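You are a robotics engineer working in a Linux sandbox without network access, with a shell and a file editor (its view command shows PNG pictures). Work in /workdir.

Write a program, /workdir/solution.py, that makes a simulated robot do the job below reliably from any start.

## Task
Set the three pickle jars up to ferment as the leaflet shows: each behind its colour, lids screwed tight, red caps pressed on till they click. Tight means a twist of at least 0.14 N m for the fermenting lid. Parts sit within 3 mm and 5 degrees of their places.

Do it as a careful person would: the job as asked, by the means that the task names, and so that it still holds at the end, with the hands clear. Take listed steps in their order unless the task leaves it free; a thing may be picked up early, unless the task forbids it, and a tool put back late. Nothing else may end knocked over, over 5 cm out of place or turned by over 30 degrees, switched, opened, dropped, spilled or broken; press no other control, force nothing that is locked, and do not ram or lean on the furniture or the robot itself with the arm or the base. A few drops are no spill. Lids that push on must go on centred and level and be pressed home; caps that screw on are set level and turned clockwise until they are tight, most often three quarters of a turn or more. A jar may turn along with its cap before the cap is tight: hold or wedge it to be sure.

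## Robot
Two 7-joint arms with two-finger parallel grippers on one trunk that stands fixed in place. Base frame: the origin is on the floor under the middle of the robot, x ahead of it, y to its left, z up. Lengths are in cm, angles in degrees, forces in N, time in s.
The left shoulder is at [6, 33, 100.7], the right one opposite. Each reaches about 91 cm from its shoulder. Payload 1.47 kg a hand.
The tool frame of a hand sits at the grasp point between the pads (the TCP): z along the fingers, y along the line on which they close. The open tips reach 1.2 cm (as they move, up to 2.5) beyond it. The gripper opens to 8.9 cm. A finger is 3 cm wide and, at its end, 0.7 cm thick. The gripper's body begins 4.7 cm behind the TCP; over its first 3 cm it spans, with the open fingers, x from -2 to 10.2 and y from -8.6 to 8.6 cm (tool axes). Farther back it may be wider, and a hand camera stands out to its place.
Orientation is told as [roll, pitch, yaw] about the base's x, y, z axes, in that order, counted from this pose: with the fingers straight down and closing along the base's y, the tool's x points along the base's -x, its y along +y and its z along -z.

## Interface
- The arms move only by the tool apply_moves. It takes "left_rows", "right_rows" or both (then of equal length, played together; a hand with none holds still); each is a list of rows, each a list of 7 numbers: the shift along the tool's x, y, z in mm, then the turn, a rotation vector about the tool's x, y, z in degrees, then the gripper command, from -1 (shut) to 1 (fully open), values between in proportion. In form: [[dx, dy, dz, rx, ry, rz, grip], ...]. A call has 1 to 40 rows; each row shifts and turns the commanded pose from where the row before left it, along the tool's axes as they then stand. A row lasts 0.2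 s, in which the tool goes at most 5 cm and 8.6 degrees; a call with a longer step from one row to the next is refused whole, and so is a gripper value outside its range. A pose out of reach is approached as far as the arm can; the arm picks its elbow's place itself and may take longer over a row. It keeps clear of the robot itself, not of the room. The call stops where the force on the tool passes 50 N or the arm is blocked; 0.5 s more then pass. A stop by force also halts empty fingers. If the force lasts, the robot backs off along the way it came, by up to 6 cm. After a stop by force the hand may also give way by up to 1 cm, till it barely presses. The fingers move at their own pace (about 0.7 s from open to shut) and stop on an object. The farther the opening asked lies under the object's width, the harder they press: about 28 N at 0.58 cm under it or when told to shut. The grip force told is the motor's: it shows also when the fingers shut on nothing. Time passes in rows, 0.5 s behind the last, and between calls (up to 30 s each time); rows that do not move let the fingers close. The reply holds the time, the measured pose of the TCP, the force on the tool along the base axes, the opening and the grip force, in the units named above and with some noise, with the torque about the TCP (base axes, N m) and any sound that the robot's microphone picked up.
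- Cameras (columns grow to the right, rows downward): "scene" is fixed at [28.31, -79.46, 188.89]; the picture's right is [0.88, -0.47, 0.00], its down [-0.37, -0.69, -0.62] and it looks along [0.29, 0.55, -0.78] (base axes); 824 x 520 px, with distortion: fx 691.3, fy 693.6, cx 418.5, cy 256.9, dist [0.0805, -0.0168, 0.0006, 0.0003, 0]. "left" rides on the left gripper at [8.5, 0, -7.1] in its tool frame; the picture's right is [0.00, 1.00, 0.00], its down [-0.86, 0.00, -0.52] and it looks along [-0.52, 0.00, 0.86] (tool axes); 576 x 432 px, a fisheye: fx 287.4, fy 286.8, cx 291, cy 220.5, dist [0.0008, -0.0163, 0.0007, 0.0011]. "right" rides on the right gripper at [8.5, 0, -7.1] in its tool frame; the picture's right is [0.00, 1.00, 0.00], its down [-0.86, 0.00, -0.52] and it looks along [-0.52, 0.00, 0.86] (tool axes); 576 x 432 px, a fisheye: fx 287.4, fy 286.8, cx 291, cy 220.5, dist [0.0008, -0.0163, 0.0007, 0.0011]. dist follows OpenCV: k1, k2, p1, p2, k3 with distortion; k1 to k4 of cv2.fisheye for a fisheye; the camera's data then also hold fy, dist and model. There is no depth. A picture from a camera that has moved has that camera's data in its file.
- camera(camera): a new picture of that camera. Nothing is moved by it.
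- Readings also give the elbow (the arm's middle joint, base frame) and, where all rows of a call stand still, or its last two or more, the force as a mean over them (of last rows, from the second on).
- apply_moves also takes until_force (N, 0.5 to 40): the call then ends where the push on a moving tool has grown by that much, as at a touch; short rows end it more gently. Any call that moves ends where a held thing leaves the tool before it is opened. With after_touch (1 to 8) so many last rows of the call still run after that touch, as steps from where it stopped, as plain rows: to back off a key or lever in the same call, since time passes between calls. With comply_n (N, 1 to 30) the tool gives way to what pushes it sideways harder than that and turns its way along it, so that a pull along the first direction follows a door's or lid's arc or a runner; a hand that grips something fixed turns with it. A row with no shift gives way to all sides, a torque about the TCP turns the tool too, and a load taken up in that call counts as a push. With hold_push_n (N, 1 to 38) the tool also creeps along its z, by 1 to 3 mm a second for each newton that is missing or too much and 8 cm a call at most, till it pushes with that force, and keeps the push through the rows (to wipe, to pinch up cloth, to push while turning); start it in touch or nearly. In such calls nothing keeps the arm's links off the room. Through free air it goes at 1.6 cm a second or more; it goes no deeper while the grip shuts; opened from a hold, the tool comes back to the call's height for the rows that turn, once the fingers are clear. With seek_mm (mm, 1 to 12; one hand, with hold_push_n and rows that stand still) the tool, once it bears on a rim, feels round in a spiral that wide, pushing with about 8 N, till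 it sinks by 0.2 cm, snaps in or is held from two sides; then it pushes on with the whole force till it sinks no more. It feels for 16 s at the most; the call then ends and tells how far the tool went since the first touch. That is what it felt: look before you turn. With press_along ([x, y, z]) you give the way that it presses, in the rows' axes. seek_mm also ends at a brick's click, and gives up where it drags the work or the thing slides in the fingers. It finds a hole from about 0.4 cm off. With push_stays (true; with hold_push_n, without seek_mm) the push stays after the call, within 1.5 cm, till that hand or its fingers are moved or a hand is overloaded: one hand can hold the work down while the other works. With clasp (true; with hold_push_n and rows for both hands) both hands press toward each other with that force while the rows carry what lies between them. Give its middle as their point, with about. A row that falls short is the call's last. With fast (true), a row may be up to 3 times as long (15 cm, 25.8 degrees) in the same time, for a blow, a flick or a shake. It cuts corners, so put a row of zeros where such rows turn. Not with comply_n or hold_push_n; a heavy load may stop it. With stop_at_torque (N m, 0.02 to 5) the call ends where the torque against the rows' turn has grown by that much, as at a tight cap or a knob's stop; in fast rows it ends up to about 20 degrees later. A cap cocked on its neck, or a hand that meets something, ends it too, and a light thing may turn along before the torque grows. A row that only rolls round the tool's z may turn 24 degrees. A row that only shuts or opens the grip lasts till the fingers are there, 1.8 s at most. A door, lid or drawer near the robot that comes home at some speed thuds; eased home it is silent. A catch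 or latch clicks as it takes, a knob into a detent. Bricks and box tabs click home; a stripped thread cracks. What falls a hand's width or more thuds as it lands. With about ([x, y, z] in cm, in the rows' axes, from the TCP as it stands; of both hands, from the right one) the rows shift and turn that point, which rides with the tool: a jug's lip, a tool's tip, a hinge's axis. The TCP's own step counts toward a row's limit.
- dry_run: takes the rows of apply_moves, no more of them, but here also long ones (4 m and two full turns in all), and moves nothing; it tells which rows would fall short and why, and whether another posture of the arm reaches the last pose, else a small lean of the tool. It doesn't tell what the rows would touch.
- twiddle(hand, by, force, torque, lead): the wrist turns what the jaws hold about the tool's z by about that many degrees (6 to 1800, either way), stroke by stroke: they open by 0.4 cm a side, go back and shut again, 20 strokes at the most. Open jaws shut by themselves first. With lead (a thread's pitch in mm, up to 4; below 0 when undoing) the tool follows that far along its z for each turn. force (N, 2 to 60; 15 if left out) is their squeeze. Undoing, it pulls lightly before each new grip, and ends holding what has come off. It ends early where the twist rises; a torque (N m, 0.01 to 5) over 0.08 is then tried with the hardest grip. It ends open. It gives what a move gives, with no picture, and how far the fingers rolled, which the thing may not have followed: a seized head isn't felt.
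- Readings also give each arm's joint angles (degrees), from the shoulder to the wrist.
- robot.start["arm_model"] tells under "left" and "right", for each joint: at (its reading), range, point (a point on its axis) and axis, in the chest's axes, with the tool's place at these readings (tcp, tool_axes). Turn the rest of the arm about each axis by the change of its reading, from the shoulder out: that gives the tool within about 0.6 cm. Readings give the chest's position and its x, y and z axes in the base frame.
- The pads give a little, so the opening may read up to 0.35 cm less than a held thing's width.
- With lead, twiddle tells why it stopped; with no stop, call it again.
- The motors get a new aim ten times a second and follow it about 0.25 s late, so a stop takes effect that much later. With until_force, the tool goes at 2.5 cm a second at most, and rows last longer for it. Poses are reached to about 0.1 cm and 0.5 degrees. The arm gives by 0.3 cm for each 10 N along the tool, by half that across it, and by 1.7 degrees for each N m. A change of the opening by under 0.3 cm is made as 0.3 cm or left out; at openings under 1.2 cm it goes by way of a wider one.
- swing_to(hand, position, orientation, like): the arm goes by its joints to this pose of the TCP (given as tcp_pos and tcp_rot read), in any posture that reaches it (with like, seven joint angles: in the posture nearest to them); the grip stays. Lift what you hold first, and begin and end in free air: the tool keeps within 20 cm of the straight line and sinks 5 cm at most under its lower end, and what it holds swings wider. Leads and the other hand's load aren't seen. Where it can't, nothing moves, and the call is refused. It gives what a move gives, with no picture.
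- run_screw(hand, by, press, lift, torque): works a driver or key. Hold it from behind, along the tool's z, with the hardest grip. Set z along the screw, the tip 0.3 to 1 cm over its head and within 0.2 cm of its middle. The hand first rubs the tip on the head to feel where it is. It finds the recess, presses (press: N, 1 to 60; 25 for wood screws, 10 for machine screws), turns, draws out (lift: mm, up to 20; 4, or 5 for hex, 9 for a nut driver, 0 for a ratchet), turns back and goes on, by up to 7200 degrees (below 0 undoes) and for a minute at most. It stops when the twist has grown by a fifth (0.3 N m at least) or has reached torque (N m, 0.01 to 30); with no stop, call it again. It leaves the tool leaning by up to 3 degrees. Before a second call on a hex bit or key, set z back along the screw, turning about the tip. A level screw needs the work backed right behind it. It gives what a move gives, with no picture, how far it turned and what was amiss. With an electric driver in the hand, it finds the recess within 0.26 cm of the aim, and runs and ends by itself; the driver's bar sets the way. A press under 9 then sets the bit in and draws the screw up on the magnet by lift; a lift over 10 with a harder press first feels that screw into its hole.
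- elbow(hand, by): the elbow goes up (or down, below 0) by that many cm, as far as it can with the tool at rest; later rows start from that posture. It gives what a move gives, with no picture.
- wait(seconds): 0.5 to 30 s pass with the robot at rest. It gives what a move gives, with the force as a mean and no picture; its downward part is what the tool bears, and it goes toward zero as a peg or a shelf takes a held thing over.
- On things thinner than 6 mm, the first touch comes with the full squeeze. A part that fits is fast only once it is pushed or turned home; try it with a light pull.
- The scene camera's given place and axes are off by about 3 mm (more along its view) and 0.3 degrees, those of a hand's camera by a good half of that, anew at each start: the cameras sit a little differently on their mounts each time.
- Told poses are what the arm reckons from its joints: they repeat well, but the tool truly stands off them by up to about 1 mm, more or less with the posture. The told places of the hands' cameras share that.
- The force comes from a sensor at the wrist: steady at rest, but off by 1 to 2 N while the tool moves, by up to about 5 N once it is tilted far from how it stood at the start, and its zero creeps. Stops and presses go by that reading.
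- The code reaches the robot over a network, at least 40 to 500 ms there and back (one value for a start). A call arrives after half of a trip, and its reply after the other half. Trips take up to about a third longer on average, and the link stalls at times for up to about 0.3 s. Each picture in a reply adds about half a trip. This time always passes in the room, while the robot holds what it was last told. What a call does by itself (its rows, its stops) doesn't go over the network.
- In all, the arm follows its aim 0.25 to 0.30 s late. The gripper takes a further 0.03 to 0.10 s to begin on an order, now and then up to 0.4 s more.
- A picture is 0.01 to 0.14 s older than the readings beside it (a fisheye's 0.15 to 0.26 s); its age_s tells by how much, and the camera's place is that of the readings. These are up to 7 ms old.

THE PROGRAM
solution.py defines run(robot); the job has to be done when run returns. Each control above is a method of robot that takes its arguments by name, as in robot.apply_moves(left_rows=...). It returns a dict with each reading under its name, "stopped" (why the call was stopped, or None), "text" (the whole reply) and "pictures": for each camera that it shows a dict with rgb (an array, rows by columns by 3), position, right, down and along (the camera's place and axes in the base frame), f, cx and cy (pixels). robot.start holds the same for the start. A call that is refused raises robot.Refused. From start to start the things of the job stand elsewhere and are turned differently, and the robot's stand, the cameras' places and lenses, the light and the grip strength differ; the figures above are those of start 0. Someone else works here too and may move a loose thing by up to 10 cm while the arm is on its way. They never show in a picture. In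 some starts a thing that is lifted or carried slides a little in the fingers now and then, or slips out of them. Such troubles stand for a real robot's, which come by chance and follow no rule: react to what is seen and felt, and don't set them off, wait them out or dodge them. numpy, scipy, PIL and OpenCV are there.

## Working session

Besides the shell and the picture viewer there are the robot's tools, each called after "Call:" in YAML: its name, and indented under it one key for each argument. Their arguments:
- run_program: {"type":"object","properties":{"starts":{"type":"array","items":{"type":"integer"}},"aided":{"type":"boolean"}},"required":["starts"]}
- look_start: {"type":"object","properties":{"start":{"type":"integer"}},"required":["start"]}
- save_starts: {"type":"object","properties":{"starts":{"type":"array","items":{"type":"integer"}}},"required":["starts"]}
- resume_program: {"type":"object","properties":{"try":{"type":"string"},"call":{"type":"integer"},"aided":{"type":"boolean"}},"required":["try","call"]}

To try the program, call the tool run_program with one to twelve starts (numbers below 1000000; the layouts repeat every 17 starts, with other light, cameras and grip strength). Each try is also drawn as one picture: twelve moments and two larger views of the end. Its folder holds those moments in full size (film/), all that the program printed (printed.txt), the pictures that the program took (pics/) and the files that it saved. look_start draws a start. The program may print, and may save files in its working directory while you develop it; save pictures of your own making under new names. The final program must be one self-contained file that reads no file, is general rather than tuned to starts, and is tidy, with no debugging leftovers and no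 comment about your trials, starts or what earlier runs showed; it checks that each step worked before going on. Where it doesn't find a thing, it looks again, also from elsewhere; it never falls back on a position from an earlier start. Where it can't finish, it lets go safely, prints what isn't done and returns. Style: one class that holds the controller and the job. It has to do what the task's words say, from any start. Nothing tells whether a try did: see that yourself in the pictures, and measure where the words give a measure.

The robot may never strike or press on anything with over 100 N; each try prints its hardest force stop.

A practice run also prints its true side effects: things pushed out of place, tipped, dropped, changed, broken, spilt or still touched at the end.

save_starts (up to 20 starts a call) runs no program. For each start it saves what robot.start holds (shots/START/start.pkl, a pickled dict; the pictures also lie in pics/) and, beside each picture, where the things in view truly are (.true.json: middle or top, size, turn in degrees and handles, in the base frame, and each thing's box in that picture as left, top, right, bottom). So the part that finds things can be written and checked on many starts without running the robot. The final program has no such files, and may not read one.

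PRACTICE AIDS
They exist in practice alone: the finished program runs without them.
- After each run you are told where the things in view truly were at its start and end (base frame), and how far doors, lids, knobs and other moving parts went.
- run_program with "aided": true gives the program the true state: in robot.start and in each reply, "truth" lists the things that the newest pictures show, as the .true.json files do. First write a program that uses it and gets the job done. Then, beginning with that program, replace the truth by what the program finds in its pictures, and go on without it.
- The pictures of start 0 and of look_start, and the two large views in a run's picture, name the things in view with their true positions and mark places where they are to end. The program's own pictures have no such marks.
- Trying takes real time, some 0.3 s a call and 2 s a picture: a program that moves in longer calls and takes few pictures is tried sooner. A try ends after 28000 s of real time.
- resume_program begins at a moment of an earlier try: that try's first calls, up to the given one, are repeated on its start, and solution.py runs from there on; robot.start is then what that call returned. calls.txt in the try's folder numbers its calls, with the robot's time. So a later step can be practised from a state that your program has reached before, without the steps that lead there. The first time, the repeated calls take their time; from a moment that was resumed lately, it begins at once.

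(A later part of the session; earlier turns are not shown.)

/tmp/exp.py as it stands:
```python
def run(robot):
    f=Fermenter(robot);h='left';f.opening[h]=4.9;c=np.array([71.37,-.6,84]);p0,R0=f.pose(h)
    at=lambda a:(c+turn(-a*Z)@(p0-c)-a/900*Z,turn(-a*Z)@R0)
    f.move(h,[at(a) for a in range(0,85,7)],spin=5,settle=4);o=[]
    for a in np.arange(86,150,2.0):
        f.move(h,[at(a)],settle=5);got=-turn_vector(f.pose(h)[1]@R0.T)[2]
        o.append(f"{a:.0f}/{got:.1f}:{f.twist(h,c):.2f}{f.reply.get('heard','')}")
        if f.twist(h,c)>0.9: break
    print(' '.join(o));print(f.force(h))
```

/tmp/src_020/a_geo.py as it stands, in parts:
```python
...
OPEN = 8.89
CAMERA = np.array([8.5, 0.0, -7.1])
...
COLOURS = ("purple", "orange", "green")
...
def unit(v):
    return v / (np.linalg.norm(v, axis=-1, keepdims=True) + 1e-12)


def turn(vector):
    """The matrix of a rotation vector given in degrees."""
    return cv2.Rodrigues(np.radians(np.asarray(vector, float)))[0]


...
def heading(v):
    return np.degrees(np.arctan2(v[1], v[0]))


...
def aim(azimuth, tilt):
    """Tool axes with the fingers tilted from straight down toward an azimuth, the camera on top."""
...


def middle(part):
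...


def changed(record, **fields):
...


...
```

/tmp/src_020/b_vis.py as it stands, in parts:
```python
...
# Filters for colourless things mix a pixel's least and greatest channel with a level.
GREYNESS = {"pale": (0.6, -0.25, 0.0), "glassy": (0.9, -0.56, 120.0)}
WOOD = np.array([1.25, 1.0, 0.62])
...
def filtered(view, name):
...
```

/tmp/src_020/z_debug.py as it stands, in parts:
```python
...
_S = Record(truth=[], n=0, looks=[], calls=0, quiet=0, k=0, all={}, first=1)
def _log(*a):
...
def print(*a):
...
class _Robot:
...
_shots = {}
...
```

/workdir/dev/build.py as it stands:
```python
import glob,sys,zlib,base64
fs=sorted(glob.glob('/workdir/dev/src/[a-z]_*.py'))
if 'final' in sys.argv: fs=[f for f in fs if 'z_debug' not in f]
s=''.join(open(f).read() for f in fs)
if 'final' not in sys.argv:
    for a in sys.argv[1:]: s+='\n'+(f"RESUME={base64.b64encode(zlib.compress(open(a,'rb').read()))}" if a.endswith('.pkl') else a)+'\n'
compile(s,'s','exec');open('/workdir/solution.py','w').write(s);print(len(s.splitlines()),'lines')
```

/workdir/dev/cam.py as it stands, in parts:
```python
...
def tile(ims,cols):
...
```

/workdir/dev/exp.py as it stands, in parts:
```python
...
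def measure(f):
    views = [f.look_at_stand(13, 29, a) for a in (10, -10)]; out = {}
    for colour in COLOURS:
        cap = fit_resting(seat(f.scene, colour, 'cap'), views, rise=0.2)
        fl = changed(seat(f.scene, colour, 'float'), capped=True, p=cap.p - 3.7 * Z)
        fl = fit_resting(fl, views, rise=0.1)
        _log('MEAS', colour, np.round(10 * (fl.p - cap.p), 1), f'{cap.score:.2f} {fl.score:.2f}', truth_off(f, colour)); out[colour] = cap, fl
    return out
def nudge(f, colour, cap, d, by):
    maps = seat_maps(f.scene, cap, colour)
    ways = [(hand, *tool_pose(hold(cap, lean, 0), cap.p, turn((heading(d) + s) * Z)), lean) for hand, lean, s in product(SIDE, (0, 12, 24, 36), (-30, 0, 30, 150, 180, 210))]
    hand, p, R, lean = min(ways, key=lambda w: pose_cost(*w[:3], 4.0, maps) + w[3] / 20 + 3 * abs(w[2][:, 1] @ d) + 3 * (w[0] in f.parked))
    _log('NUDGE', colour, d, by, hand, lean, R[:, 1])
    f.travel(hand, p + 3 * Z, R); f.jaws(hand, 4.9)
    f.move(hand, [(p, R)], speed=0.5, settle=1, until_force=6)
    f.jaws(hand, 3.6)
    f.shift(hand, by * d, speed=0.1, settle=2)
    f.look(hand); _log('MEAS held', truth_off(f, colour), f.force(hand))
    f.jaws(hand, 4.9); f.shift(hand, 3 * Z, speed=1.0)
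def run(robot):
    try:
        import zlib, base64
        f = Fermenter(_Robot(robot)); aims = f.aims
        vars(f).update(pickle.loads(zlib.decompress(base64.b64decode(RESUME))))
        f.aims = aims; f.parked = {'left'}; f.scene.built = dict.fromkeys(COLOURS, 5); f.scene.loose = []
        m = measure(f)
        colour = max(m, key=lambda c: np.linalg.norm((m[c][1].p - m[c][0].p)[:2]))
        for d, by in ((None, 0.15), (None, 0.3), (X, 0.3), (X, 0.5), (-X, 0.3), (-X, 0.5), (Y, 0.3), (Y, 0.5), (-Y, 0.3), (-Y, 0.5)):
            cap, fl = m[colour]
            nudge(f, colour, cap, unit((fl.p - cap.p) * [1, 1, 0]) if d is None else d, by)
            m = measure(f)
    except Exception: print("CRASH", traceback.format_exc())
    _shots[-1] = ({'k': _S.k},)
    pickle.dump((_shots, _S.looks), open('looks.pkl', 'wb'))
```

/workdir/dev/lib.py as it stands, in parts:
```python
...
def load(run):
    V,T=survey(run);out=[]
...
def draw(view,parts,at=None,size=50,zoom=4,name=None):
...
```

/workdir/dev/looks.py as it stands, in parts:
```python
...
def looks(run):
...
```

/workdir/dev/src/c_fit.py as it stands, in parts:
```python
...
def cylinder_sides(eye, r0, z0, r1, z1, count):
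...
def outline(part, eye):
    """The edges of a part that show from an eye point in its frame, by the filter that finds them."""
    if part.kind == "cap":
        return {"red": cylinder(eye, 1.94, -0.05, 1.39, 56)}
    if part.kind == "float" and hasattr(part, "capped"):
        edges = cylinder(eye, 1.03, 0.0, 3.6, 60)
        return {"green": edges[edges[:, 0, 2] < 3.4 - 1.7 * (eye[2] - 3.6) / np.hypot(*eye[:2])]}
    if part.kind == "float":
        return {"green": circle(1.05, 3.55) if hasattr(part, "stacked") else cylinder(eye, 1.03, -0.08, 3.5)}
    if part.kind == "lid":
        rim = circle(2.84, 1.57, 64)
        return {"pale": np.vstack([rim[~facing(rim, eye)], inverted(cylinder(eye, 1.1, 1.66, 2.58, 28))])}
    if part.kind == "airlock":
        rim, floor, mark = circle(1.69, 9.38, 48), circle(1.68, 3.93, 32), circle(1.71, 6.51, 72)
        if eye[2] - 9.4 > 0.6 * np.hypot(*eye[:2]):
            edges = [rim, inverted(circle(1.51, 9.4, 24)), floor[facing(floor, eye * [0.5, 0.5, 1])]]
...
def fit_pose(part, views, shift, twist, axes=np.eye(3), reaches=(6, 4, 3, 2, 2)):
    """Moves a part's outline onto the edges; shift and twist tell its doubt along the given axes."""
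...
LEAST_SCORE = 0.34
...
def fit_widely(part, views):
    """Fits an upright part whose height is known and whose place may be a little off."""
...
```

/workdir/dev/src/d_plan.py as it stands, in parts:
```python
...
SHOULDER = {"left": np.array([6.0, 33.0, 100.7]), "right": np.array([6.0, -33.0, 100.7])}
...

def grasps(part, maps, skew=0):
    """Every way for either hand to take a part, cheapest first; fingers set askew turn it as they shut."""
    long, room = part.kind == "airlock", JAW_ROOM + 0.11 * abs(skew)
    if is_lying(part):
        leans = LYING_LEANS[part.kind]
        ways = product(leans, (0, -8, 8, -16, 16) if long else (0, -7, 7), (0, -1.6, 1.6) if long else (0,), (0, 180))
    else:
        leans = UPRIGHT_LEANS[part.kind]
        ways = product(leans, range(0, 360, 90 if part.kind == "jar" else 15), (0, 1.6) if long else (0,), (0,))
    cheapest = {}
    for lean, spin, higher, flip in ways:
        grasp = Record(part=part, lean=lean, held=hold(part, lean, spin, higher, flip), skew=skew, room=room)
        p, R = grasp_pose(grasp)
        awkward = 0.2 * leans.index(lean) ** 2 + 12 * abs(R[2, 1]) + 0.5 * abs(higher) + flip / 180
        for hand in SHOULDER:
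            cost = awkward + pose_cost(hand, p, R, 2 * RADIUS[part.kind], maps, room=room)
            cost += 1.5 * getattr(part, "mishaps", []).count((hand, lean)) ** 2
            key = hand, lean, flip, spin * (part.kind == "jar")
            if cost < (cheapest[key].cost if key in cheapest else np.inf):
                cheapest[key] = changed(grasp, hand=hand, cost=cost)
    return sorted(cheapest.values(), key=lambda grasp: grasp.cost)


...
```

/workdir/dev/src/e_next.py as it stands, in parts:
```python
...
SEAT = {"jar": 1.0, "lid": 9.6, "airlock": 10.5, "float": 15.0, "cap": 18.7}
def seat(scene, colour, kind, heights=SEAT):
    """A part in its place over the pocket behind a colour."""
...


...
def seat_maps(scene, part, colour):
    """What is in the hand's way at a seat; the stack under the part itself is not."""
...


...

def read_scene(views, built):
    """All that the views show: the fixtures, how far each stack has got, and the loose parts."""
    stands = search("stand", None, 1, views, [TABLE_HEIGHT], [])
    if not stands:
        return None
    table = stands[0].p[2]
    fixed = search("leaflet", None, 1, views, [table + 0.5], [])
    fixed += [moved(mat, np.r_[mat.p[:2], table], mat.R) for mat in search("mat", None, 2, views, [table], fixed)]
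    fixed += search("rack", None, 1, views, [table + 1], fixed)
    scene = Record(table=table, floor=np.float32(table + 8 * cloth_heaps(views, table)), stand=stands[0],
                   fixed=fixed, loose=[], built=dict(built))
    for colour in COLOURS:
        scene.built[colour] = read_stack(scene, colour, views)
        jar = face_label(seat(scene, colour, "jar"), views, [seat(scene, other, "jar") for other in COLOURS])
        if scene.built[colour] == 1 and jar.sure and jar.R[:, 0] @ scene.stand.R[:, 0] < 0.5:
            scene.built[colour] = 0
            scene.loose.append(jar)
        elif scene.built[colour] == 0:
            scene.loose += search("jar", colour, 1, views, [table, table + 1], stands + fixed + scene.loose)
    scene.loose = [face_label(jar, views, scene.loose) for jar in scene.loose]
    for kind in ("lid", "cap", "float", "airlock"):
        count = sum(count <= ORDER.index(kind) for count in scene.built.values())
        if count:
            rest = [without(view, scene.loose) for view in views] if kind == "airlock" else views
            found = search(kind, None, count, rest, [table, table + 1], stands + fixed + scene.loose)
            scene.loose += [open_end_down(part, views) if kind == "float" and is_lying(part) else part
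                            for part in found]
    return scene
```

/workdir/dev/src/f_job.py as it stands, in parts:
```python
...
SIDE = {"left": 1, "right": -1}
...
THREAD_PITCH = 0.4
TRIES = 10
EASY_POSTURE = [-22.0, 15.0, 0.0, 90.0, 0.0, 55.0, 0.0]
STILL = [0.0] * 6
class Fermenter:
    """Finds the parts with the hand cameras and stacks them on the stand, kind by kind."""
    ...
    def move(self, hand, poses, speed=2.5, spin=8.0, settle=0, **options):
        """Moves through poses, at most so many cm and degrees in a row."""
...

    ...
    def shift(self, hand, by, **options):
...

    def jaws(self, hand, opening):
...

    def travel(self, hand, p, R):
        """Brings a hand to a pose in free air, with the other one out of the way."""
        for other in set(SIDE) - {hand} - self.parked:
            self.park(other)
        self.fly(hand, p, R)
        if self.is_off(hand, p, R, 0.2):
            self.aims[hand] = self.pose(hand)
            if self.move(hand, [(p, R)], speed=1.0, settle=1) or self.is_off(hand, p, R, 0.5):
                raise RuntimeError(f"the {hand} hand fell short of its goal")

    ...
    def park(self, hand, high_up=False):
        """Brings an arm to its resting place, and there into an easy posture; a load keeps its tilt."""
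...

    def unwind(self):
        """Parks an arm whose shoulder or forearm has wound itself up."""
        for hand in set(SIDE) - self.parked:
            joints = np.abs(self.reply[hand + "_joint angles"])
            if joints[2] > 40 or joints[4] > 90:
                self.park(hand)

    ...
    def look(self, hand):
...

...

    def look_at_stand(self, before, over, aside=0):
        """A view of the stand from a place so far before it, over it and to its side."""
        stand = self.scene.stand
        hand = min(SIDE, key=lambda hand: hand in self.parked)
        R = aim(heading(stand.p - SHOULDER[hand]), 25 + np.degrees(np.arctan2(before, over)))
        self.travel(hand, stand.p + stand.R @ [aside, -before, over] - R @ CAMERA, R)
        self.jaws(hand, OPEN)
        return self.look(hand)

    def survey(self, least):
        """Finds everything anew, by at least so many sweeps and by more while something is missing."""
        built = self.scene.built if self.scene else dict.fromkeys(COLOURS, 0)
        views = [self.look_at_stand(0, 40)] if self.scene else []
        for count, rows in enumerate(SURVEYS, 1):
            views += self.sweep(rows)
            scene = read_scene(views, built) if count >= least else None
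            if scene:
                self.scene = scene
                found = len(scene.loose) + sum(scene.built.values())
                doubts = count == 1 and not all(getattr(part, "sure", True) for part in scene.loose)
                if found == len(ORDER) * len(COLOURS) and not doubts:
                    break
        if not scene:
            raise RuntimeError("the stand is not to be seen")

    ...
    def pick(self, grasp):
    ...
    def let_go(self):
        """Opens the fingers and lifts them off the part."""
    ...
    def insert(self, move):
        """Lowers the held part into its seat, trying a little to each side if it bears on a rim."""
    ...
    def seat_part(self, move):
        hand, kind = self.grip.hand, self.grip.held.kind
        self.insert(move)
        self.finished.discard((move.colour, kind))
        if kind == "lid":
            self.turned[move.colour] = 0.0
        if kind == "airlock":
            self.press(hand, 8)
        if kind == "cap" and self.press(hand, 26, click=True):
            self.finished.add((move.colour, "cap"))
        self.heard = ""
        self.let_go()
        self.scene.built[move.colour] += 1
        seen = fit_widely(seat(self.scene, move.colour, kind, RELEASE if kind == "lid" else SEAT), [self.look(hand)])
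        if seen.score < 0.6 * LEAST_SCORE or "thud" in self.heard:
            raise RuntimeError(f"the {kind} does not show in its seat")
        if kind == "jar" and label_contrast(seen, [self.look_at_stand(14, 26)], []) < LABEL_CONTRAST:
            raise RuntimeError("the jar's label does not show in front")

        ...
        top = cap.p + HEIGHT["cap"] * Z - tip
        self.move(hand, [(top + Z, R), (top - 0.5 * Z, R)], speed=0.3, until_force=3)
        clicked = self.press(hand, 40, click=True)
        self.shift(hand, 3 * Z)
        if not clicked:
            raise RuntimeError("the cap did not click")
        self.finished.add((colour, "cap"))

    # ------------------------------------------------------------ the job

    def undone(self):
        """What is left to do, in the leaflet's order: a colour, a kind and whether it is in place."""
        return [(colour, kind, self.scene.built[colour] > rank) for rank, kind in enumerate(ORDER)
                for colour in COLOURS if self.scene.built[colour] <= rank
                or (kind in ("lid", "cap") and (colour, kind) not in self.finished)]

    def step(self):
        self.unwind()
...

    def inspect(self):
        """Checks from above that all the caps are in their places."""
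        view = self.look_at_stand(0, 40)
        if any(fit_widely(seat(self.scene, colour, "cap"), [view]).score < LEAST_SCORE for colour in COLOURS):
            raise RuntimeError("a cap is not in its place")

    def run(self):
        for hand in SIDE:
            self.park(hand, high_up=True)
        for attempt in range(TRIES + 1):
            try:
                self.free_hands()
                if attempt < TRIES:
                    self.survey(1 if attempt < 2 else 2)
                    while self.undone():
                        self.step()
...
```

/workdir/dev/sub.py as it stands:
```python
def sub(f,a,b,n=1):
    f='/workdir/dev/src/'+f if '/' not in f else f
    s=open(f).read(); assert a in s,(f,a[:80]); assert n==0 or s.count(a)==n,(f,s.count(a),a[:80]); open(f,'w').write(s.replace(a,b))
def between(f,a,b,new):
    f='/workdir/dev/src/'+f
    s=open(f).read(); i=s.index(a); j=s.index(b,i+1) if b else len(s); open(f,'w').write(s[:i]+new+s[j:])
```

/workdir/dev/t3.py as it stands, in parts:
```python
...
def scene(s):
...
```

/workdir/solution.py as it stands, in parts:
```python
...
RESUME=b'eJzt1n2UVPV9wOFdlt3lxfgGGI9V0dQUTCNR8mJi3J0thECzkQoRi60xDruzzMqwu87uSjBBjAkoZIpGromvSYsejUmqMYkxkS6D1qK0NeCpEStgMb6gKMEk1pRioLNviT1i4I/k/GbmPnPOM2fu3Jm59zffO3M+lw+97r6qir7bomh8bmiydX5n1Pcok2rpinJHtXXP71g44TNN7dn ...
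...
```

```bash
cd /workdir && export OMP_NUM_THREADS=1 OPENBLAS_NUM_THREADS=1 && grep -v fit_resting runs/021_start129/log.txt | sed -E 's/ T \[[^]]*\]//; s/ +/ /g' | cut -c1-220; python3 dev/looks.py 215 1.5 2 021_start129 $(grep -o 'fit_resting #[0-9]*' runs/021_start129/log.txt | head -1 | cut -d'#' -f2)
```

```text
 .1 t975 ap r15 [55.18 -8.03 91.75] [0.0, 49.2, -151.0] F [0.4, 0.9, -4.0] w 4.87 q [23, 8, 1, 145, -10, -22, 6] 
 .2 t976 ap r1 [55.19 -8.02 91.76] [0.0, 49.3, -151.0] F [0.4, 0.9, -4.1] w 8.88 q [23, 8, 1, 145, -10, -22, 6] 
 .4 t980 ap r14 [55.35 12.01 91.79] [0.4, 49.2, -150.6] F [0.5, 0.7, -4.3] w 8.88 q [80, 30, -32, 115, 42, -9, -16] 
 .5 t981 ap r1 [55.35 12.01 91.79] [0.4, 49.2, -150.6] F [0.5, 0.6, -4.2] w 8.88 q [80, 30, -32, 115, 42, -9, -16] 
MEAS purple [ 0.1 0.8 -37.6] 0.67 0.36 T[0. 1.] t0 air [69.7, 10.2, 89.2] t0
MEAS orange [ -2.6 -0.3 -37.2] 0.78 0.46 T[-3. 0.] t2 air [69.7, 2.0, 89.2] t0
MEAS green [ 0.1 -0.2 -37.2] 0.52 0.45 T[0. 0.] t0 air [69.7, -6.2, 89.2] t0
NUDGE orange [-0.99 -0.11 -0. ] 0.15 right 24 [ 0.11 -0.99 0. ]
 .7 t985 ap r17 [69.52 1.93 98.62] [-0.1, 24.3, -173.6] F [0.0, 0.0, -2.0] w 8.88 q [64, 46, -52, 72, 32, 54, 9] 
 .8 t987 ap r1 [69.52 1.93 98.62] [-0.1, 24.3, -173.6] F [0.1, 0.0, -2.1] w 4.87 q [64, 46, -52, 72, 32, 54, 9] 
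 .9 t989 ap r8 until=6 [69.52 1.95 95.6 ] [-0.1, 24.3, -173.6] F [0.0, 0.1, -2.1] w 4.87 q [64, 47, -51, 75, 33, 50, 8] 
 .10 t990 ap r1 [69.52 1.93 95.63] [-0.1, 24.3, -173.6] F [0.1, 0.0, -1.8] w 3.97 q [64, 47, -51, 75, 33, 50, 8] 
 .11 t992 ap r4 [69.46 1.94 95.65] [0.0, 24.4, -173.6] F [1.0, -0.2, -2.0] w 3.97 q [64, 47, -51, 75, 32, 50, 8] 
MEAS held T[-3. -1.] t2 air [69.6, 2.0, 89.2] t0 [ 1. -0.2 -2. ]
 .13 t993 ap r1 [69.35 1.97 95.65] [-0.2, 24.0, -173.7] F [0.2, 0.2, -2.1] w 4.87 q [64, 47, -51, 75, 33, 51, 8] 
 .14 t995 ap r4 [69.42 1.88 98.64] [-0.2, 24.0, -173.7] F [0.1, 0.1, -2.1] w 4.87 q [64, 46, -53, 72, 33, 55, 8] 
 .15 t999 ap r17 [55.29 -7.98 91.81] [0.2, 49.1, -151.1] F [0.3, 0.5, -4.3] w 4.87 q [62, 10, -30, 123, 141, 0, -135] 
 .16 t1000 ap r1 [55.29 -7.98 91.81] [0.2, 49.1, -150.5] F [0.4, 0.8, -4.3] w 8.88 q [62, 9, -30, 123, 140, 1, -134] 
 .18 t1004 ap r14 [55.37 12.01 91.81] [0.1, 49.5, -150.9] F [0.3, 0.7, -4.4] w 8.88 q [67, 34, -19, 89, 144, -16, -122] 
 .19 t1005 ap r1 [55.37 12.01 91.81] [0.1, 49.5, -150.9] F [0.4, 0.7, -4.5] w 8.88 q [67, 34, -19, 89, 144, -16, -122] 
MEAS purple [ 0.1 0.9 -37.3] 0.67 0.34 T[0. 1.] t0 air [69.7, 10.2, 89.2] t0
MEAS orange [ -2.8 -0.3 -36.8] 0.78 0.45 T[-3. 0.] t2 air [69.7, 2.0, 89.2] t0
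MEAS green [ -0.3 -0.3 -36.8] 0.54 0.46 T[0. 0.] t0 air [69.7, -6.2, 89.2] t0
NUDGE orange [-0.99 -0.12 -0. ] 0.3 right 24 [ 0.12 -0.99 0. ]
 .21 t1009 ap r17 [62.86 6.56 95.95] [-3.2, 35.1, -164.7] F [0.3, 0.6, -3.1] w 8.88 q [36, 63, 20, 22, 147, -63, -150] {'right hand out of reach, approached as far as the ': 'row 11 (row 11: the arm is stretched; short b
 .22 t1010 ap r10 [62.91 6.48 96.05] [-3.2, 35.1, -164.7] F [0.3, 0.3, -3.0] w 8.88 q [36, 62, 20, 25, 147, -62, -149] {'right hand out of reach, approached as far as the ': 'row 1 (row 1: the arm is stretched; short by 
PRINT CRASH Traceback (most recent call last):
 File "solution.py", line 1720, in run
 nudge(f, colour, cap, unit((fl.p - cap.p) * [1, 1, 0]) if d is None else d, by)
 ~~~~~^^^^^^^^^^^^^^^^^^^^^^^^^^^^^^^^^^^^^^^^^^^^^^^^^^^^^^^^^^^^^^^^^^^^^^^^^^
 File "solution.py", line 1704, in nudge
 f.travel(hand, p + 3 * Z, R); f.jaws(hand, 4.9)
 ~~~~~~~~^^^^^^^^^^^^^^^^^^^^
 File "solution.py", line 1142, in travel
 raise RuntimeError(f"the {hand} hand fell short of its goal")
RuntimeError: the right hand fell short of its goal
```

View /workdir/dev/a.png

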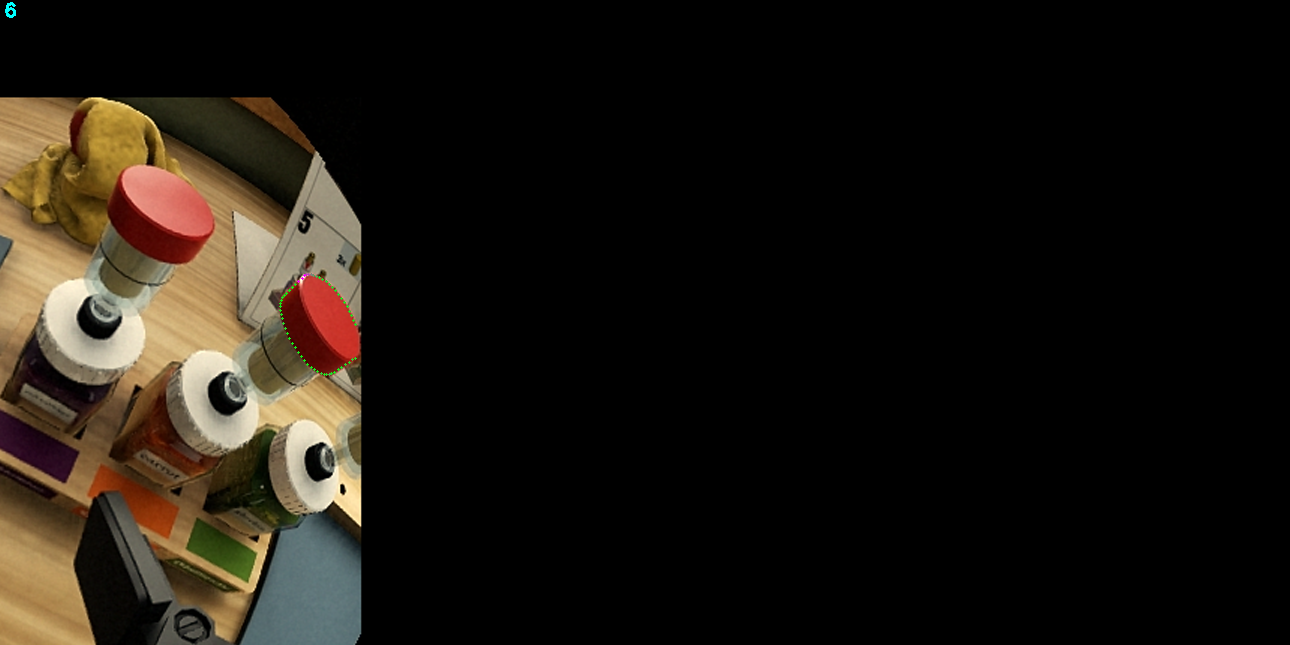

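```bash
cd /workdir && export OMP_NUM_THREADS=1 OPENBLAS_NUM_THREADS=1 && python3 - <<'E'
import sys; sys.path.insert(0,'dev')
from sub import *
f='/workdir/dev/exp.py'
sub(f,"views = [f.look_at_stand(13, 29, a) for a in (10, -10)]; out = {}","""views = []; out = {}; st = f.scene.stand; R = aim(0, 33)
    for a in (5, -5):
        f.travel('right', st.p + st.R @ [a, -7, 30] - R @ CAMERA, R); f.jaws('right', OPEN); views.append(f.look('right'))""")
sub(f,"    f.shift(hand, by * d, speed=0.1, settle=2)\n","""    e = cap.p - 17.7 * Z + 2.3 * d; Q = turn(np.degrees(by / 19) * np.cross(Z, d))
    f.move(hand, [(e + Q @ (p - e), Q @ R)], speed=0.2, settle=3)
""")
sub(f,"((None, 0.15), (None, 0.3), (X, 0.3), (X, 0.5), (-X, 0.3), (-X, 0.5), (Y, 0.3), (Y, 0.5), (-Y, 0.3), (-Y, 0.5))","((None, 0.3), (None, 0.5), (X, 0.3), (X, 0.5), (X, 0.8), (-X, 0.3), (-X, 0.5), (-X, 0.8), (Y, 0.3), (Y, 0.6), (-Y, 0.3), (-Y, 0.6))")
sub(f,"            cap, fl = m[colour]\n","            cap, fl = m[colour]; f.unwind()\n")
E
python3 dev/build.py runs/020_start129/state424.pkl "$(cat dev/exp.py)"
```

```text
1727 lines
```

Call:
resume_program:
  try: "020_start129"
  call: 453
  aided: true

```text
start 129: the program ran to its end; ended at 1249 s after 176 calls; force stops 0; side effects: none; picture: runs/022_start129/film.png
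truly, at the start (base frame, cm): jar stand middle [68.5, 2.0, 75.7], turned -90.0 degrees; red cabbage jar middle [75.0, 22.0, 80.0], turned 130.0 degrees; airlock middle [82.5, -2.6, 78.7], turned 92.0 degrees; airlock float middle [51.1, 4.7, 75.8], turned 39.0 degrees; carrot jar middle [75.2, 40.5, 80.0], turned -87.0 degrees; airlock middle [80.4, -8.7, 78.7], turned 54.0 degrees; airlock float middle [67.1, -26.5, 76.8], turned -93.0 degrees; gherkin jar middle [75.7, 31.3, 80.0], turned -87.0 degrees; airlock middle [81.3, -25.8, 78.7], turned 75.0 degrees; airlock float middle [59.0, -13.3, 76.8], turned 20.0 degrees; fermenting lid middle [61.1, 41.0, 76.3], turned 34.0 degrees; dust cap middle [59.9, -18.6, 75.7], turned -93.0 degrees; fermenting lid middle [63.7, 30.7, 76.3], turned -87.0 degrees; dust cap middle [59.6, -26.1, 75.7], turned -93.0 degrees; fermenting lid middle [62.4, 21.2, 76.3], turned 46.0 degrees; dust cap middle [60.4, -44.0, 74.7], turned 33.0 degrees
truly, at the end (base frame, cm): jar stand middle [68.5, 2.0, 75.7], turned -90.0 degrees; red cabbage jar middle [69.7, 10.2, 80.0], turned -93.0 degrees; airlock middle [69.7, 10.2, 89.2], turned 33.0 degrees; airlock float middle [69.7, 10.3, 90.8], turned 60.0 degrees; carrot jar middle [69.7, 2.0, 80.0], turned -91.0 degrees; airlock middle [69.7, -6.2, 89.2], turned 9.0 degrees; airlock float middle [69.7, -6.2, 90.8], turned -63.0 degrees; gherkin jar middle [69.7, -6.2, 80.0], turned -93.0 degrees; airlock middle [69.7, 2.0, 89.2], turned 107.0 degrees; airlock float middle [70.0, 2.0, 90.8], turned 40.0 degrees; fermenting lid middle [69.7, 2.0, 85.0], turned -42.0 degrees; dust cap middle [69.7, 10.2, 93.5], turned -62.0 degrees; fermenting lid middle [69.7, -6.2, 85.0], turned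 -135.0 degrees; dust cap middle [69.7, -6.2, 93.5], turned -108.0 degrees; fermenting lid middle [69.7, 10.2, 85.0], turned 14.0 degrees; dust cap middle [69.7, 2.0, 93.5], turned 125.0 degrees
```

```bash
cd /workdir && grep -E 'MEAS (or|he)|NUDGE|PRINT|heard' runs/022_start129/log.txt | sed -E 's/ +/ /g' | cut -c1-160; grep -E 'MEAS (pu|gr)' runs/022_start129/log.txt | head -4
```

```text
MEAS orange [ -2.6 -0.6 -37.5] 0.80 0.42 T[-3. 0.] t2 air [69.7, 2.0, 89.2] t0
NUDGE orange [-0.97 -0.23 -0. ] 0.3 right 24 [ 0.23 -0.97 0. ]
MEAS held T[-3. -1.] t2 air [69.5, 2.0, 89.2] t2 [ 1.4 -0.1 -2.3]
MEAS orange [ -2.6 -0.7 -37.2] 0.81 0.37 T[-3. 0.] t2 air [69.7, 2.0, 89.2] t0
NUDGE orange [-0.96 -0.28 -0. ] 0.5 right 24 [ 0.28 -0.96 0. ]
MEAS held T[-4. -1.] t4 air [69.5, 2.0, 89.2] t3 [ 0.5 0.2 -2.3]
MEAS orange [ -2.5 -0.8 -37.1] 0.81 0.39 T[-3. 0.] t3 air [69.7, 2.0, 89.2] t0
NUDGE orange [1. 0. 0.] 0.3 right 24 [ 0. -1. 0.]
MEAS held T[-2. -1.] t3 air [69.8, 2.0, 89.2] t2 [-0.6 0.3 -1.9]
MEAS orange [ -2.5 -0.8 -37.3] 0.80 0.40 T[-3. -1.] t2 air [69.7, 2.0, 89.2] t0
NUDGE orange [1. 0. 0.] 0.5 right 24 [ 0. -1. 0.]
MEAS held T[-1. 0.] t3 air [69.9, 2.0, 89.2] t3 [-0.6 0.9 -1.8]
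MEAS orange [ -2.6 -0.5 -37.6] 0.81 0.39 T[-3. 0.] t2 air [69.7, 2.0, 89.2] t0
NUDGE orange [1. 0. 0.] 0.8 right 24 [ 0. -1. 0.]
MEAS held T[0. 0.] t3 air [70.1, 2.0, 89.3] t4 [-0.9 -0.4 -2.2]
MEAS orange [ -2.8 -0.8 -37.4] 0.80 0.39 T[-3. -1.] t2 air [69.7, 2.0, 89.2] t0
NUDGE orange [-1. -0. -0.] 0.3 right 24 [ 0. -1. 0.]
MEAS held T[-3. -1.] t3 air [69.5, 2.0, 89.2] t1 [ 0.8 0. -2. ]
MEAS orange [ -2.6 -0.7 -37.2] 0.80 0.39 T[-3. -1.] t2 air [69.7, 2.0, 89.2] t0
NUDGE orange [-1. -0. -0.] 0.5 right 24 [ 0. -1. 0.]
MEAS held T[-5. -1.] t3 air [69.5, 2.0, 89.3] t3 [ 0.8 1. -1.8]
MEAS orange [ -2.5 -0.7 -37.5] 0.79 0.40 T[-3. -1.] t2 air [69.7, 2.0, 89.2] t0
NUDGE orange [-1. -0. -0.] 0.8 right 24 [ 0. -1. 0.]
MEAS held T[-4. -1.] t4 air [69.2, 2.0, 89.3] t4 [ 0.6 0.4 -2.5]
MEAS orange [ 1.8 -0.7 -37.1] 0.79 0.33 T[3. 0.] t3 air [69.7, 2.0, 89.2] t0
NUDGE orange [0. 1. 0.] 0.3 right 24 [ 0.87 -0.5 0. ]
MEAS held T[ 3. -1.] t3 air [69.7, 2.2, 89.2] t1 [ 0.9 -0.2 -1.8]
MEAS orange [ 1.4 -0.5 -36.9] 0.81 0.33 T[3. 0.] t3 air [69.7, 2.0, 89.2] t0
NUDGE orange [0. 1. 0.] 0.6 right 24 [ 0.87 -0.5 0. ]
MEAS held T[4. 0.] t4 air [69.7, 2.4, 89.3] t3 [ 1.1 -0.7 -2.1]
MEAS orange [ 1.6 -0.4 -37.1] 0.81 0.34 T[3. 0.] t3 air [69.7, 2.0, 89.2] t0
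NUDGE orange [-0. -1. -0.] 0.3 right 24 [ 0.87 -0.5 0. ]
MEAS held T[ 3. -1.] t4 air [69.7, 1.9, 89.2] t1 [ 1.2 1.6 -1.5]
MEAS orange [ 1.7 -0.4 -37. ] 0.79 0.30 T[3. 0.] t4 air [69.7, 2.0, 89.2] t0
NUDGE orange [-0. -1. -0.] 0.6 right 24 [ 0.87 -0.5 0. ]
MEAS held T[ 3. -1.] t5 air [69.7, 1.6, 89.3] t3 [ 1.1 1.6 -2. ]
MEAS orange [ 1.6 -0.4 -37. ] 0.80 0.32 T[3. 0.] t3 air [69.7, 2.0, 89.2] t0
MEAS purple [ -0.5   0.6 -37.1] 0.80 0.29 T[0. 1.] t0 air [69.7, 10.2, 89.2] t0
MEAS green [  0.8   0.1 -37. ] 0.84 0.32 T[0. 0.] t0 air [69.7, -6.2, 89.2] t0
MEAS purple [ -0.4   0.8 -37. ] 0.80 0.26 T[0. 1.] t0 air [69.7, 10.2, 89.2] t0
MEAS green [  0.9   0.1 -37. ] 0.80 0.33 T[0. 0.] t0 air [69.7, -6.2, 89.2] t0
```

```bash
cd /workdir && export OMP_NUM_THREADS=1 OPENBLAS_NUM_THREADS=1 && python3 - <<'E'
import sys; sys.path.insert(0,'dev')
from sub import *
between('c_fit.py','    if part.kind == "float" and hasattr(part, "capped"):','    if part.kind == "float":','''    if part.kind == "float" and hasattr(part, "capped"):
        return {"green": cylinder_sides(eye, 1.03, 0.3, 1.03, 2.5, 20)}
''')
sub('d_plan.py','def grasps(part, maps, skew=0):','def grasps(part, maps, skew=0, pads_along=0 * Z):')
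sub('d_plan.py','''+ 0.5 * abs(higher) + flip / 180
''','''+ 0.5 * abs(higher) + flip / 180
        awkward += 12 * (R[:, 1] @ pads_along) ** 2
''')
between('f_job.py','    def look_at_stand','    def survey','''    def look_at_stand(self, offset, tilt, hand=None):
        """A view from a place in the stand's frame, by the hand that is at work unless one is named."""
        stand = self.scene.stand
        hand = hand or min(SIDE, key=lambda hand: hand in self.parked)
        R = aim(heading(stand.p - SHOULDER[hand]), tilt)
        self.travel(hand, stand.p + stand.R @ offset - R @ CAMERA, R)
        self.jaws(hand, OPEN)
        return self.look(hand)

''')
sub('f_job.py','[self.look_at_stand(0, 40)] if','[self.look_at_stand(40 * Z, 25)] if')
sub('f_job.py','self.look_at_stand(14, 26)','self.look_at_stand((0, -14, 26), 53)')
between('f_job.py','    def inspect','    def run','''    def inspect(self):
        """Checks the finished stacks from two sides, and centres the floats that hang to one side."""
        sways = {colour: list(SWAYS) for colour in COLOURS}
        while True:
            views = [self.look_at_stand((13 * -SIDE[hand], -15, 28), 58, hand) for hand in SIDE]
            offsets = {colour: float_offset(self.scene, colour, views) for colour in COLOURS}
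            astray = [colour for colour in COLOURS if np.linalg.norm(offsets[colour]) > FLOAT_PLAY]
            if not any(sways[colour] for colour in astray):
                return astray
            self.rest()
            for colour in astray:
                if sways[colour]:
                    self.sway(colour, unit(offsets[colour]), sways[colour].pop(0))

''')
sub('f_job.py','''        for hand in set(SIDE) - self.parked:
            self.park(hand)

''','''        self.rest()

''')
sub('f_job.py','''        for other in set(SIDE) - {hand} - self.parked:
            self.park(other)
''','''        self.rest(but=hand)
''')
sub('f_job.py','''    def unwind(self):''','''    def rest(self, but=None):
        for hand in set(SIDE) - {but} - self.parked:
            self.park(hand)

    def unwind(self):''')
sub('f_job.py','''    # ------------------------------------------------------------ the job
''','''    def sway(self, colour, toward, by):
        """Leans a stack a little by its cap and lets it settle back, which shifts its float the other way."""
        cap = seat(self.scene, colour, "cap")
        self.pick(grasps(cap, seat_maps(self.scene, cap, colour), pads_along=toward)[0])
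        edge = seat(self.scene, colour, "jar").p + 2.3 * toward
        (p, R), leaning = self.aims[self.grip.hand], turn(by * np.cross(Z, toward))
        self.move(self.grip.hand, [(edge + leaning @ (p - edge), leaning @ R)], speed=0.2, settle=3)
        self.let_go()

    # ------------------------------------------------------------ the job
''')
sub('f_job.py','''TRIES = 10
''','''# How far off centre a float may hang, and the angles by which its stack is leaned to bring it back.
FLOAT_PLAY = 0.22
SWAYS = (1.7, 1.85, 2.0, 2.15, 2.3, 2.5)
TRIES = 10
''')
E
cat > dev/exp.py <<'E'
def truth_off(f, colour):
    c = seat(f.scene, colour, 'float').p
    T = {t['name']: t for t in _S.truth if np.linalg.norm((t['centre'] - c)[:2]) < 2}
    try: return f"T{10*np.subtract(T['airlock float']['centre'], T['airlock']['centre'])[:2]}t{T['airlock float']['tilt']}" + (f" AIR t{T['airlock']['tilt']}" if T['airlock']['tilt'] else '')
    except KeyError: return '?'
def run(robot):
    try:
        import zlib, base64
        f = Fermenter(_Robot(robot)); aims = f.aims
        vars(f).update(pickle.loads(zlib.decompress(base64.b64decode(RESUME))))
        f.aims = aims; f.parked = {h for h in SIDE if abs(aims[h][0][1]) > 50}; f.scene.built = dict.fromkeys(COLOURS, 5); f.scene.loose = []
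        n = dict.fromkeys(COLOURS, 0); rng = np.random.default_rng(1)
        for k in range(12):
            views = [f.look_at_stand((13 * -SIDE[hand], -15, 28), 58, hand) for hand in SIDE]; todo = []
            for c in COLOURS:
                o = float_offset(f.scene, c, views)
                if np.linalg.norm(o) > FLOAT_PLAY: todo.append((c, unit(o), 1.6 + 0.15 * n[c])); n[c] += 1
                else: todo.append((c, turn(rng.uniform(0, 360) * Z)[0], 2.4)); n[c] = 0
                _log('MEAS', c[0], np.round(10 * o[:2], 1), truth_off(f, c), '->', round(heading(todo[-1][1])), round(todo[-1][2], 2))
            f.rest()
            for t in todo: f.sway(*t)
    except Exception: print("CRASH", traceback.format_exc())
    _shots[-1] = ({'k': _S.k},)
    pickle.dump((_shots, _S.looks), open('looks.pkl', 'wb'))
E
python3 - <<'E'
import sys; sys.path.insert(0,'/workdir/dev')
from sub import *
sub('e_next.py','''def read_scene(''','''def float_offset(scene, colour, views):
    """How far a float hangs off the axis of the cap over it, going by views from the side."""
    directions, offsets = [], []
    for view in views:
        cap = fit_widely(seat(scene, colour, "cap"), [view])
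        if cap.score < LEAST_SCORE:
            raise RuntimeError("a cap is not in its place")
        centred = changed(cap, kind="float", capped=True, p=cap.p + (SEAT["float"] - SEAT["cap"]) * Z)
        directions.append(unit(np.cross(Z, cap.p - view.pos)))
        axes = turn(heading(directions[-1]) * Z)
        offsets.append((fit_pose(centred, [view], (1, 0, 0), (0, 0, 0), axes).p - cap.p) @ directions[-1])
    return np.linalg.lstsq(directions, offsets, rcond=1e-3)[0]


def read_scene(''')
E
python3 dev/build.py runs/020_start129/state424.pkl "$(cat dev/exp.py)"
```

```text
1745 lines
```

Call:
resume_program:
  try: "020_start129"
  call: 453
  aided: true

```text
start 129: the program ran to its end; ended at 2044 s after 512 calls; force stops 0; side effects: none; picture: runs/023_start129/film.png
truly, at the start (base frame, cm): jar stand middle [68.5, 2.0, 75.7], turned -90.0 degrees; red cabbage jar middle [75.0, 22.0, 80.0], turned 130.0 degrees; airlock middle [82.5, -2.6, 78.7], turned 92.0 degrees; airlock float middle [51.1, 4.7, 75.8], turned 39.0 degrees; carrot jar middle [75.2, 40.5, 80.0], turned -87.0 degrees; airlock middle [80.4, -8.7, 78.7], turned 54.0 degrees; airlock float middle [67.1, -26.5, 76.8], turned -93.0 degrees; gherkin jar middle [75.7, 31.3, 80.0], turned -87.0 degrees; airlock middle [81.3, -25.8, 78.7], turned 75.0 degrees; airlock float middle [59.0, -13.3, 76.8], turned 20.0 degrees; fermenting lid middle [61.1, 41.0, 76.3], turned 34.0 degrees; dust cap middle [59.9, -18.6, 75.7], turned -93.0 degrees; fermenting lid middle [63.7, 30.7, 76.3], turned -87.0 degrees; dust cap middle [59.6, -26.1, 75.7], turned -93.0 degrees; fermenting lid middle [62.4, 21.2, 76.3], turned 46.0 degrees; dust cap middle [60.4, -44.0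, 74.7], turned 33.0 degrees
truly, at the end (base frame, cm): jar stand middle [68.5, 2.0, 75.7], turned -90.0 degrees; red cabbage jar middle [69.8, 10.2, 80.0], turned -90.0 degrees; airlock middle [69.8, 10.2, 89.2], turned 32.0 degrees; airlock float middle [69.6, 10.3, 90.8], turned 57.0 degrees; carrot jar middle [69.6, 2.1, 80.0], turned -90.0 degrees; airlock middle [69.7, -6.2, 89.2], turned 3.0 degrees; airlock float middle [69.9, -6.1, 90.8], turned -70.0 degrees; gherkin jar middle [69.7, -6.2, 80.0], turned -91.0 degrees; airlock middle [69.6, 2.1, 89.2], turned 102.0 degrees; airlock float middle [69.4, 2.0, 90.8], turned 33.0 degrees; fermenting lid middle [69.6, 2.1, 85.0], turned -41.0 degrees; dust cap middle [69.8, 10.2, 93.5], turned -63.0 degrees; fermenting lid middle [69.7, -6.2, 85.0], turned -132.0 degrees; dust cap middle [69.7, -6.2, 93.5], turned -114.0 degrees; fermenting lid middle [69.8, 10.2, 85.0], turned 17.0 degrees; dust cap middle [69.6, 2.1, 93.5], turned 120.0 degrees
```

```bash
cd /workdir && for c in p o g; do grep -E "MEAS $c|PRINT|heard" runs/023_start129/log.txt | sed -E 's/ +/ /g; s/MEAS //' | cut -c1-100; done; grep -c 'out of reach' runs/023_start129/log.txt
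```

```text
p [-0.2 0.1] T[0. 1.]t0 -> 176 2.4
p [-2.1 0.1] T[-1. 0.]t0 -> -52 2.4
p [-2.7 0.2] T[-1. 0.]t0 -> 176 1.6
p [-2.5 0.4] T[-1. 0.]t0 -> 171 1.75
p [-2.9 0.4] T[-3. 0.]t0 -> 172 1.9
p [-3.2 0.4] T[-3. 0.]t0 -> 172 2.05
p [-3.3 0.4] T[-2. 0.]t1 -> 173 2.2
p [-1.5 0.1] T[-1. 0.]t0 -> -112 2.4
p [-2.2 0.5] T[-2. 1.]t0 -> 166 1.6
p [-2. 0.6] T[-1. 1.]t0 -> 62 2.4
p [-2.8 0.4] T[-2. 1.]t0 -> 172 1.6
p [-2.7 0.4] T[-2. 1.]t0 -> 171 1.75
o [-2.6 -0.8] T[-3. 0.]t2 -> -162 1.6
o [-2.6 -0.5] T[-3. 0.]t3 -> -169 1.75
o [-2.9 -0.4] T[-3. 0.]t3 -> -172 1.9
o [-3. -0.3] T[-3. 0.]t1 -> -173 2.05
o [-2.1 -0.5] T[-2. 0.]t0 -> 18 2.4
o [-2.5 -0.5] T[-3. 0.]t3 -> -168 1.6
o [-2.5 -1.1] T[-3. 0.]t3 -> -156 1.75
o [-2.6 -0.6] T[-3. 0.]t3 -> -167 1.9
o [-2.8 -0.6] T[-3. 0.]t2 -> -168 2.05
o [-2.8 -0.5] T[-3. -1.]t1 -> -170 2.2
o [-2.4 -0.6] T[-3. -1.]t0 -> -167 2.35
o [-2.1 -0.8] T[-2. 0.]t0 -> -158 2.5
g [ 1.4 -0.5] T[0. 0.]t0 -> 18 2.4
g [-2.4 -1.2] T[-3. -1.]t2 -> -153 1.6
g [-2.4 -1.1] T[-3. -1.]t3 -> -156 1.75
g [-2.2 -0.9] T[-3. -1.]t3 -> -159 1.9
g [-2.6 -1. ] T[-3. -1.]t0 -> -159 2.05
g [-2.5 -0.4] T[-3. 0.]t2 -> -171 2.2
g [ 3. -0.2] T[3. 0.]t3 -> -4 2.35
g [2.9 0.2] T[2. 1.]t0 -> 3 2.5
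g [1.8 0.2] T[1. 1.]t0 -> -152 2.4
g [2.5 1.1] T[2. 1.]t2 -> 24 1.6
g [2.6 1. ] T[2. 1.]t3 -> 20 1.75
g [2.8 1. ] T[2. 1.]t2 -> 18 1.9
0
```

```bash
cd /workdir && export OMP_NUM_THREADS=1 OPENBLAS_NUM_THREADS=1 && cat > dev/t11.py <<'E'
import sys,re; sys.path.insert(0,'dev')
from looks import *
run=sys.argv[1];view,L=looks(run)
from collections import Counter
C=Counter(l[2][-1] for l in L if l[1].kind=='cap' and len(l[2])==1);ns=[n for n in C if C[n]>=3]
ims=[];k=int(sys.argv[2])
for name in (None,'green'):
  for n in ns[2*k:2*k+2]:
    v=view(n)
    for l in L:
        if l[2]==[n]:
            cap=l[1];c=changed(cap,kind='float',capped=True,p=cap.p-3.7*Z);d=unit(np.cross(Z,cap.p-v.pos))
            f=fit_pose(c,[v],(1,0,0),(0,0,0),turn(heading(d)*Z))
            if name: print(n,d,round((f.p-cap.p)@d,2),round(f.score,2),round(cap.score,2))
            ims.append(draw(v,[f,cap] if name is None else [],middle(f),50,2.1,name))
cv2.imwrite('dev/a.png',tile(ims,6))
E
python3 dev/t11.py 023_start129 2
```

```text
89 [ 0.29  0.96 -0.  ] -0.06 0.25 0.66
89 [ 0.63  0.77 -0.  ] -0.22 0.21 0.77
89 [ 0.8  0.6 -0. ] -0.26 0.35 0.81
94 [-0.79  0.61  0.  ] 0.22 0.38 0.84
94 [-0.62  0.78  0.  ] 0.15 0.33 0.76
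94 [-0.29  0.96  0.  ] -0.03 0.31 0.5
```

View /workdir/dev/a.png

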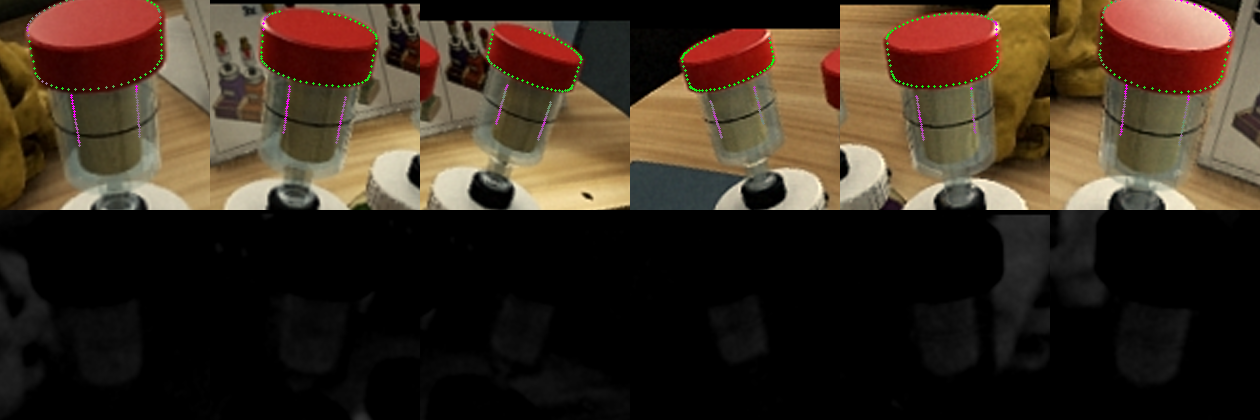

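```bash
cd /workdir && export OMP_NUM_THREADS=1 OPENBLAS_NUM_THREADS=1 && python3 - <<'E'
import sys; sys.path.insert(0,'/workdir/dev')
from sub import *
sub('c_fit.py','{"green": cylinder_sides(eye, 1.03, 0.3, 1.03, 2.5, 20)}','{"murky": cylinder_sides(eye, 1.05, 0.3, 1.05, 2.7, 24)}')
sub('b_vis.py','"glassy": (0.9, -0.56, 120.0)}','"glassy": (0.9, -0.56, 120.0), "murky": (-1.0, 0.4, 160.0)}')
E
cat > dev/t12.py <<'E'
import sys,re; sys.path.insert(0,'dev')
import lib
from looks import *
from collections import Counter
D=[]
for run in sys.argv[1:]:
    view,L=looks(run);sc=pickle.load(open(glob.glob(f'runs/*_{run.split("_")[1]}/scene.pkl')[-1],'rb'))
    C=Counter(l[2][-1] for l in L if l[1].kind=='cap' and len(l[2])==1);ns=[n for n in C if C[n]>=3]
    for a,b in zip(ns[::2],ns[1::2]): D.append((sc,[view(a),view(b)],[l[4] for l in L if l[2]==[b]][0]))
def tr(sc,c,T):
    p=seat(sc,c,'float').p;T={t['name']:t for t in T if np.linalg.norm((t['centre']-p)[:2])<2}
    return np.subtract(T['airlock float']['centre'],T['airlock']['centre'])[:2]*10,T['airlock float']['tilt']
for m in (0,.4,.7,.9):
    lib.GREYNESS['murky']=(-1,m,200);E=[];O=[]
    for sc,vs,T in D:
        for v in vs: v.filtered.pop('murky',0)
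        o=[float_offset(sc,c,vs)[:2]*10 for c in COLOURS];E.append([a-tr(sc,c,T)[0] for a,c in zip(o,COLOURS)]);O+=[(np.linalg.norm(a),tr(sc,c,T)[1]) for a,c in zip(o,COLOURS)]
    print(m,'bias',np.mean(E,0).ravel(),'sd',np.std(E,0).ravel(),'tilted',np.percentile([a for a,t in O if t>1],[0,50,100]),'level',np.percentile([a for a,t in O if t==0],[0,50,100]))
E
python3 dev/t12.py 023_start129
```

```text
0 bias [-1.28  0.64 -0.7  -0.05 -0.31  0.16] sd [0.58 0.48 0.25 0.43 0.26 0.34] tilted [2.04 3.44 3.8 ] level [0.18 3.06 4.12]
0.4 bias [-0.76  0.28 -0.36 -0.08  0.09  0.11] sd [0.56 0.47 0.23 0.42 0.27 0.32] tilted [2.28 2.98 3.43] level [0.32 2.54 3.65]
0.7 bias [-0.39 -0.1   0.32 -0.46  0.44  0.1 ] sd [0.53 0.45 0.22 0.42 0.29 0.33] tilted [2.34 2.65 2.8 ] level [0.46 2.11 2.91]
0.9 bias [-0.28 -0.29  0.4  -0.47  0.54  0.21] sd [0.53 0.45 0.22 0.41 0.34 0.33] tilted [2.17 2.61 2.86] level [0.42 2.02 2.75]
```

```bash
cd /workdir && python3 - <<'E'
import sys; sys.path.insert(0,'/workdir/dev')
from sub import *
sub('b_vis.py','(-1.0, 0.4, 160.0)','(-1.0, 0.55, 160.0)')
sub('/workdir/dev/exp.py','1.6 + 0.15 * n[c]','2.4 + 0.2 * min(n[c], 4)')
sub('/workdir/dev/exp.py','[0], 2.4))','[0], 3.2))')
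E
tail -3 runs/020_start121/calls.txt; ls runs/020_start121/state*.pkl | tail -9 | tr '\n' ' '; python3 dev/build.py $(ls runs/020_start121/state4*.pkl | grep 'state4..\.' | tail -1) "$(cat dev/exp.py)"
```

```text
517 1090.8 s camera
518 1096.0 s apply_moves
519 1097.1 s swing_to
runs/020_start121/state374.pkl runs/020_start121/state392.pkl runs/020_start121/state414.pkl runs/020_start121/state42.pkl runs/020_start121/state437.pkl runs/020_start121/state463.pkl runs/020_start121/state486.pkl runs/020_start121/state66.pkl runs/020_start121/state89.pkl 1745 lines
```

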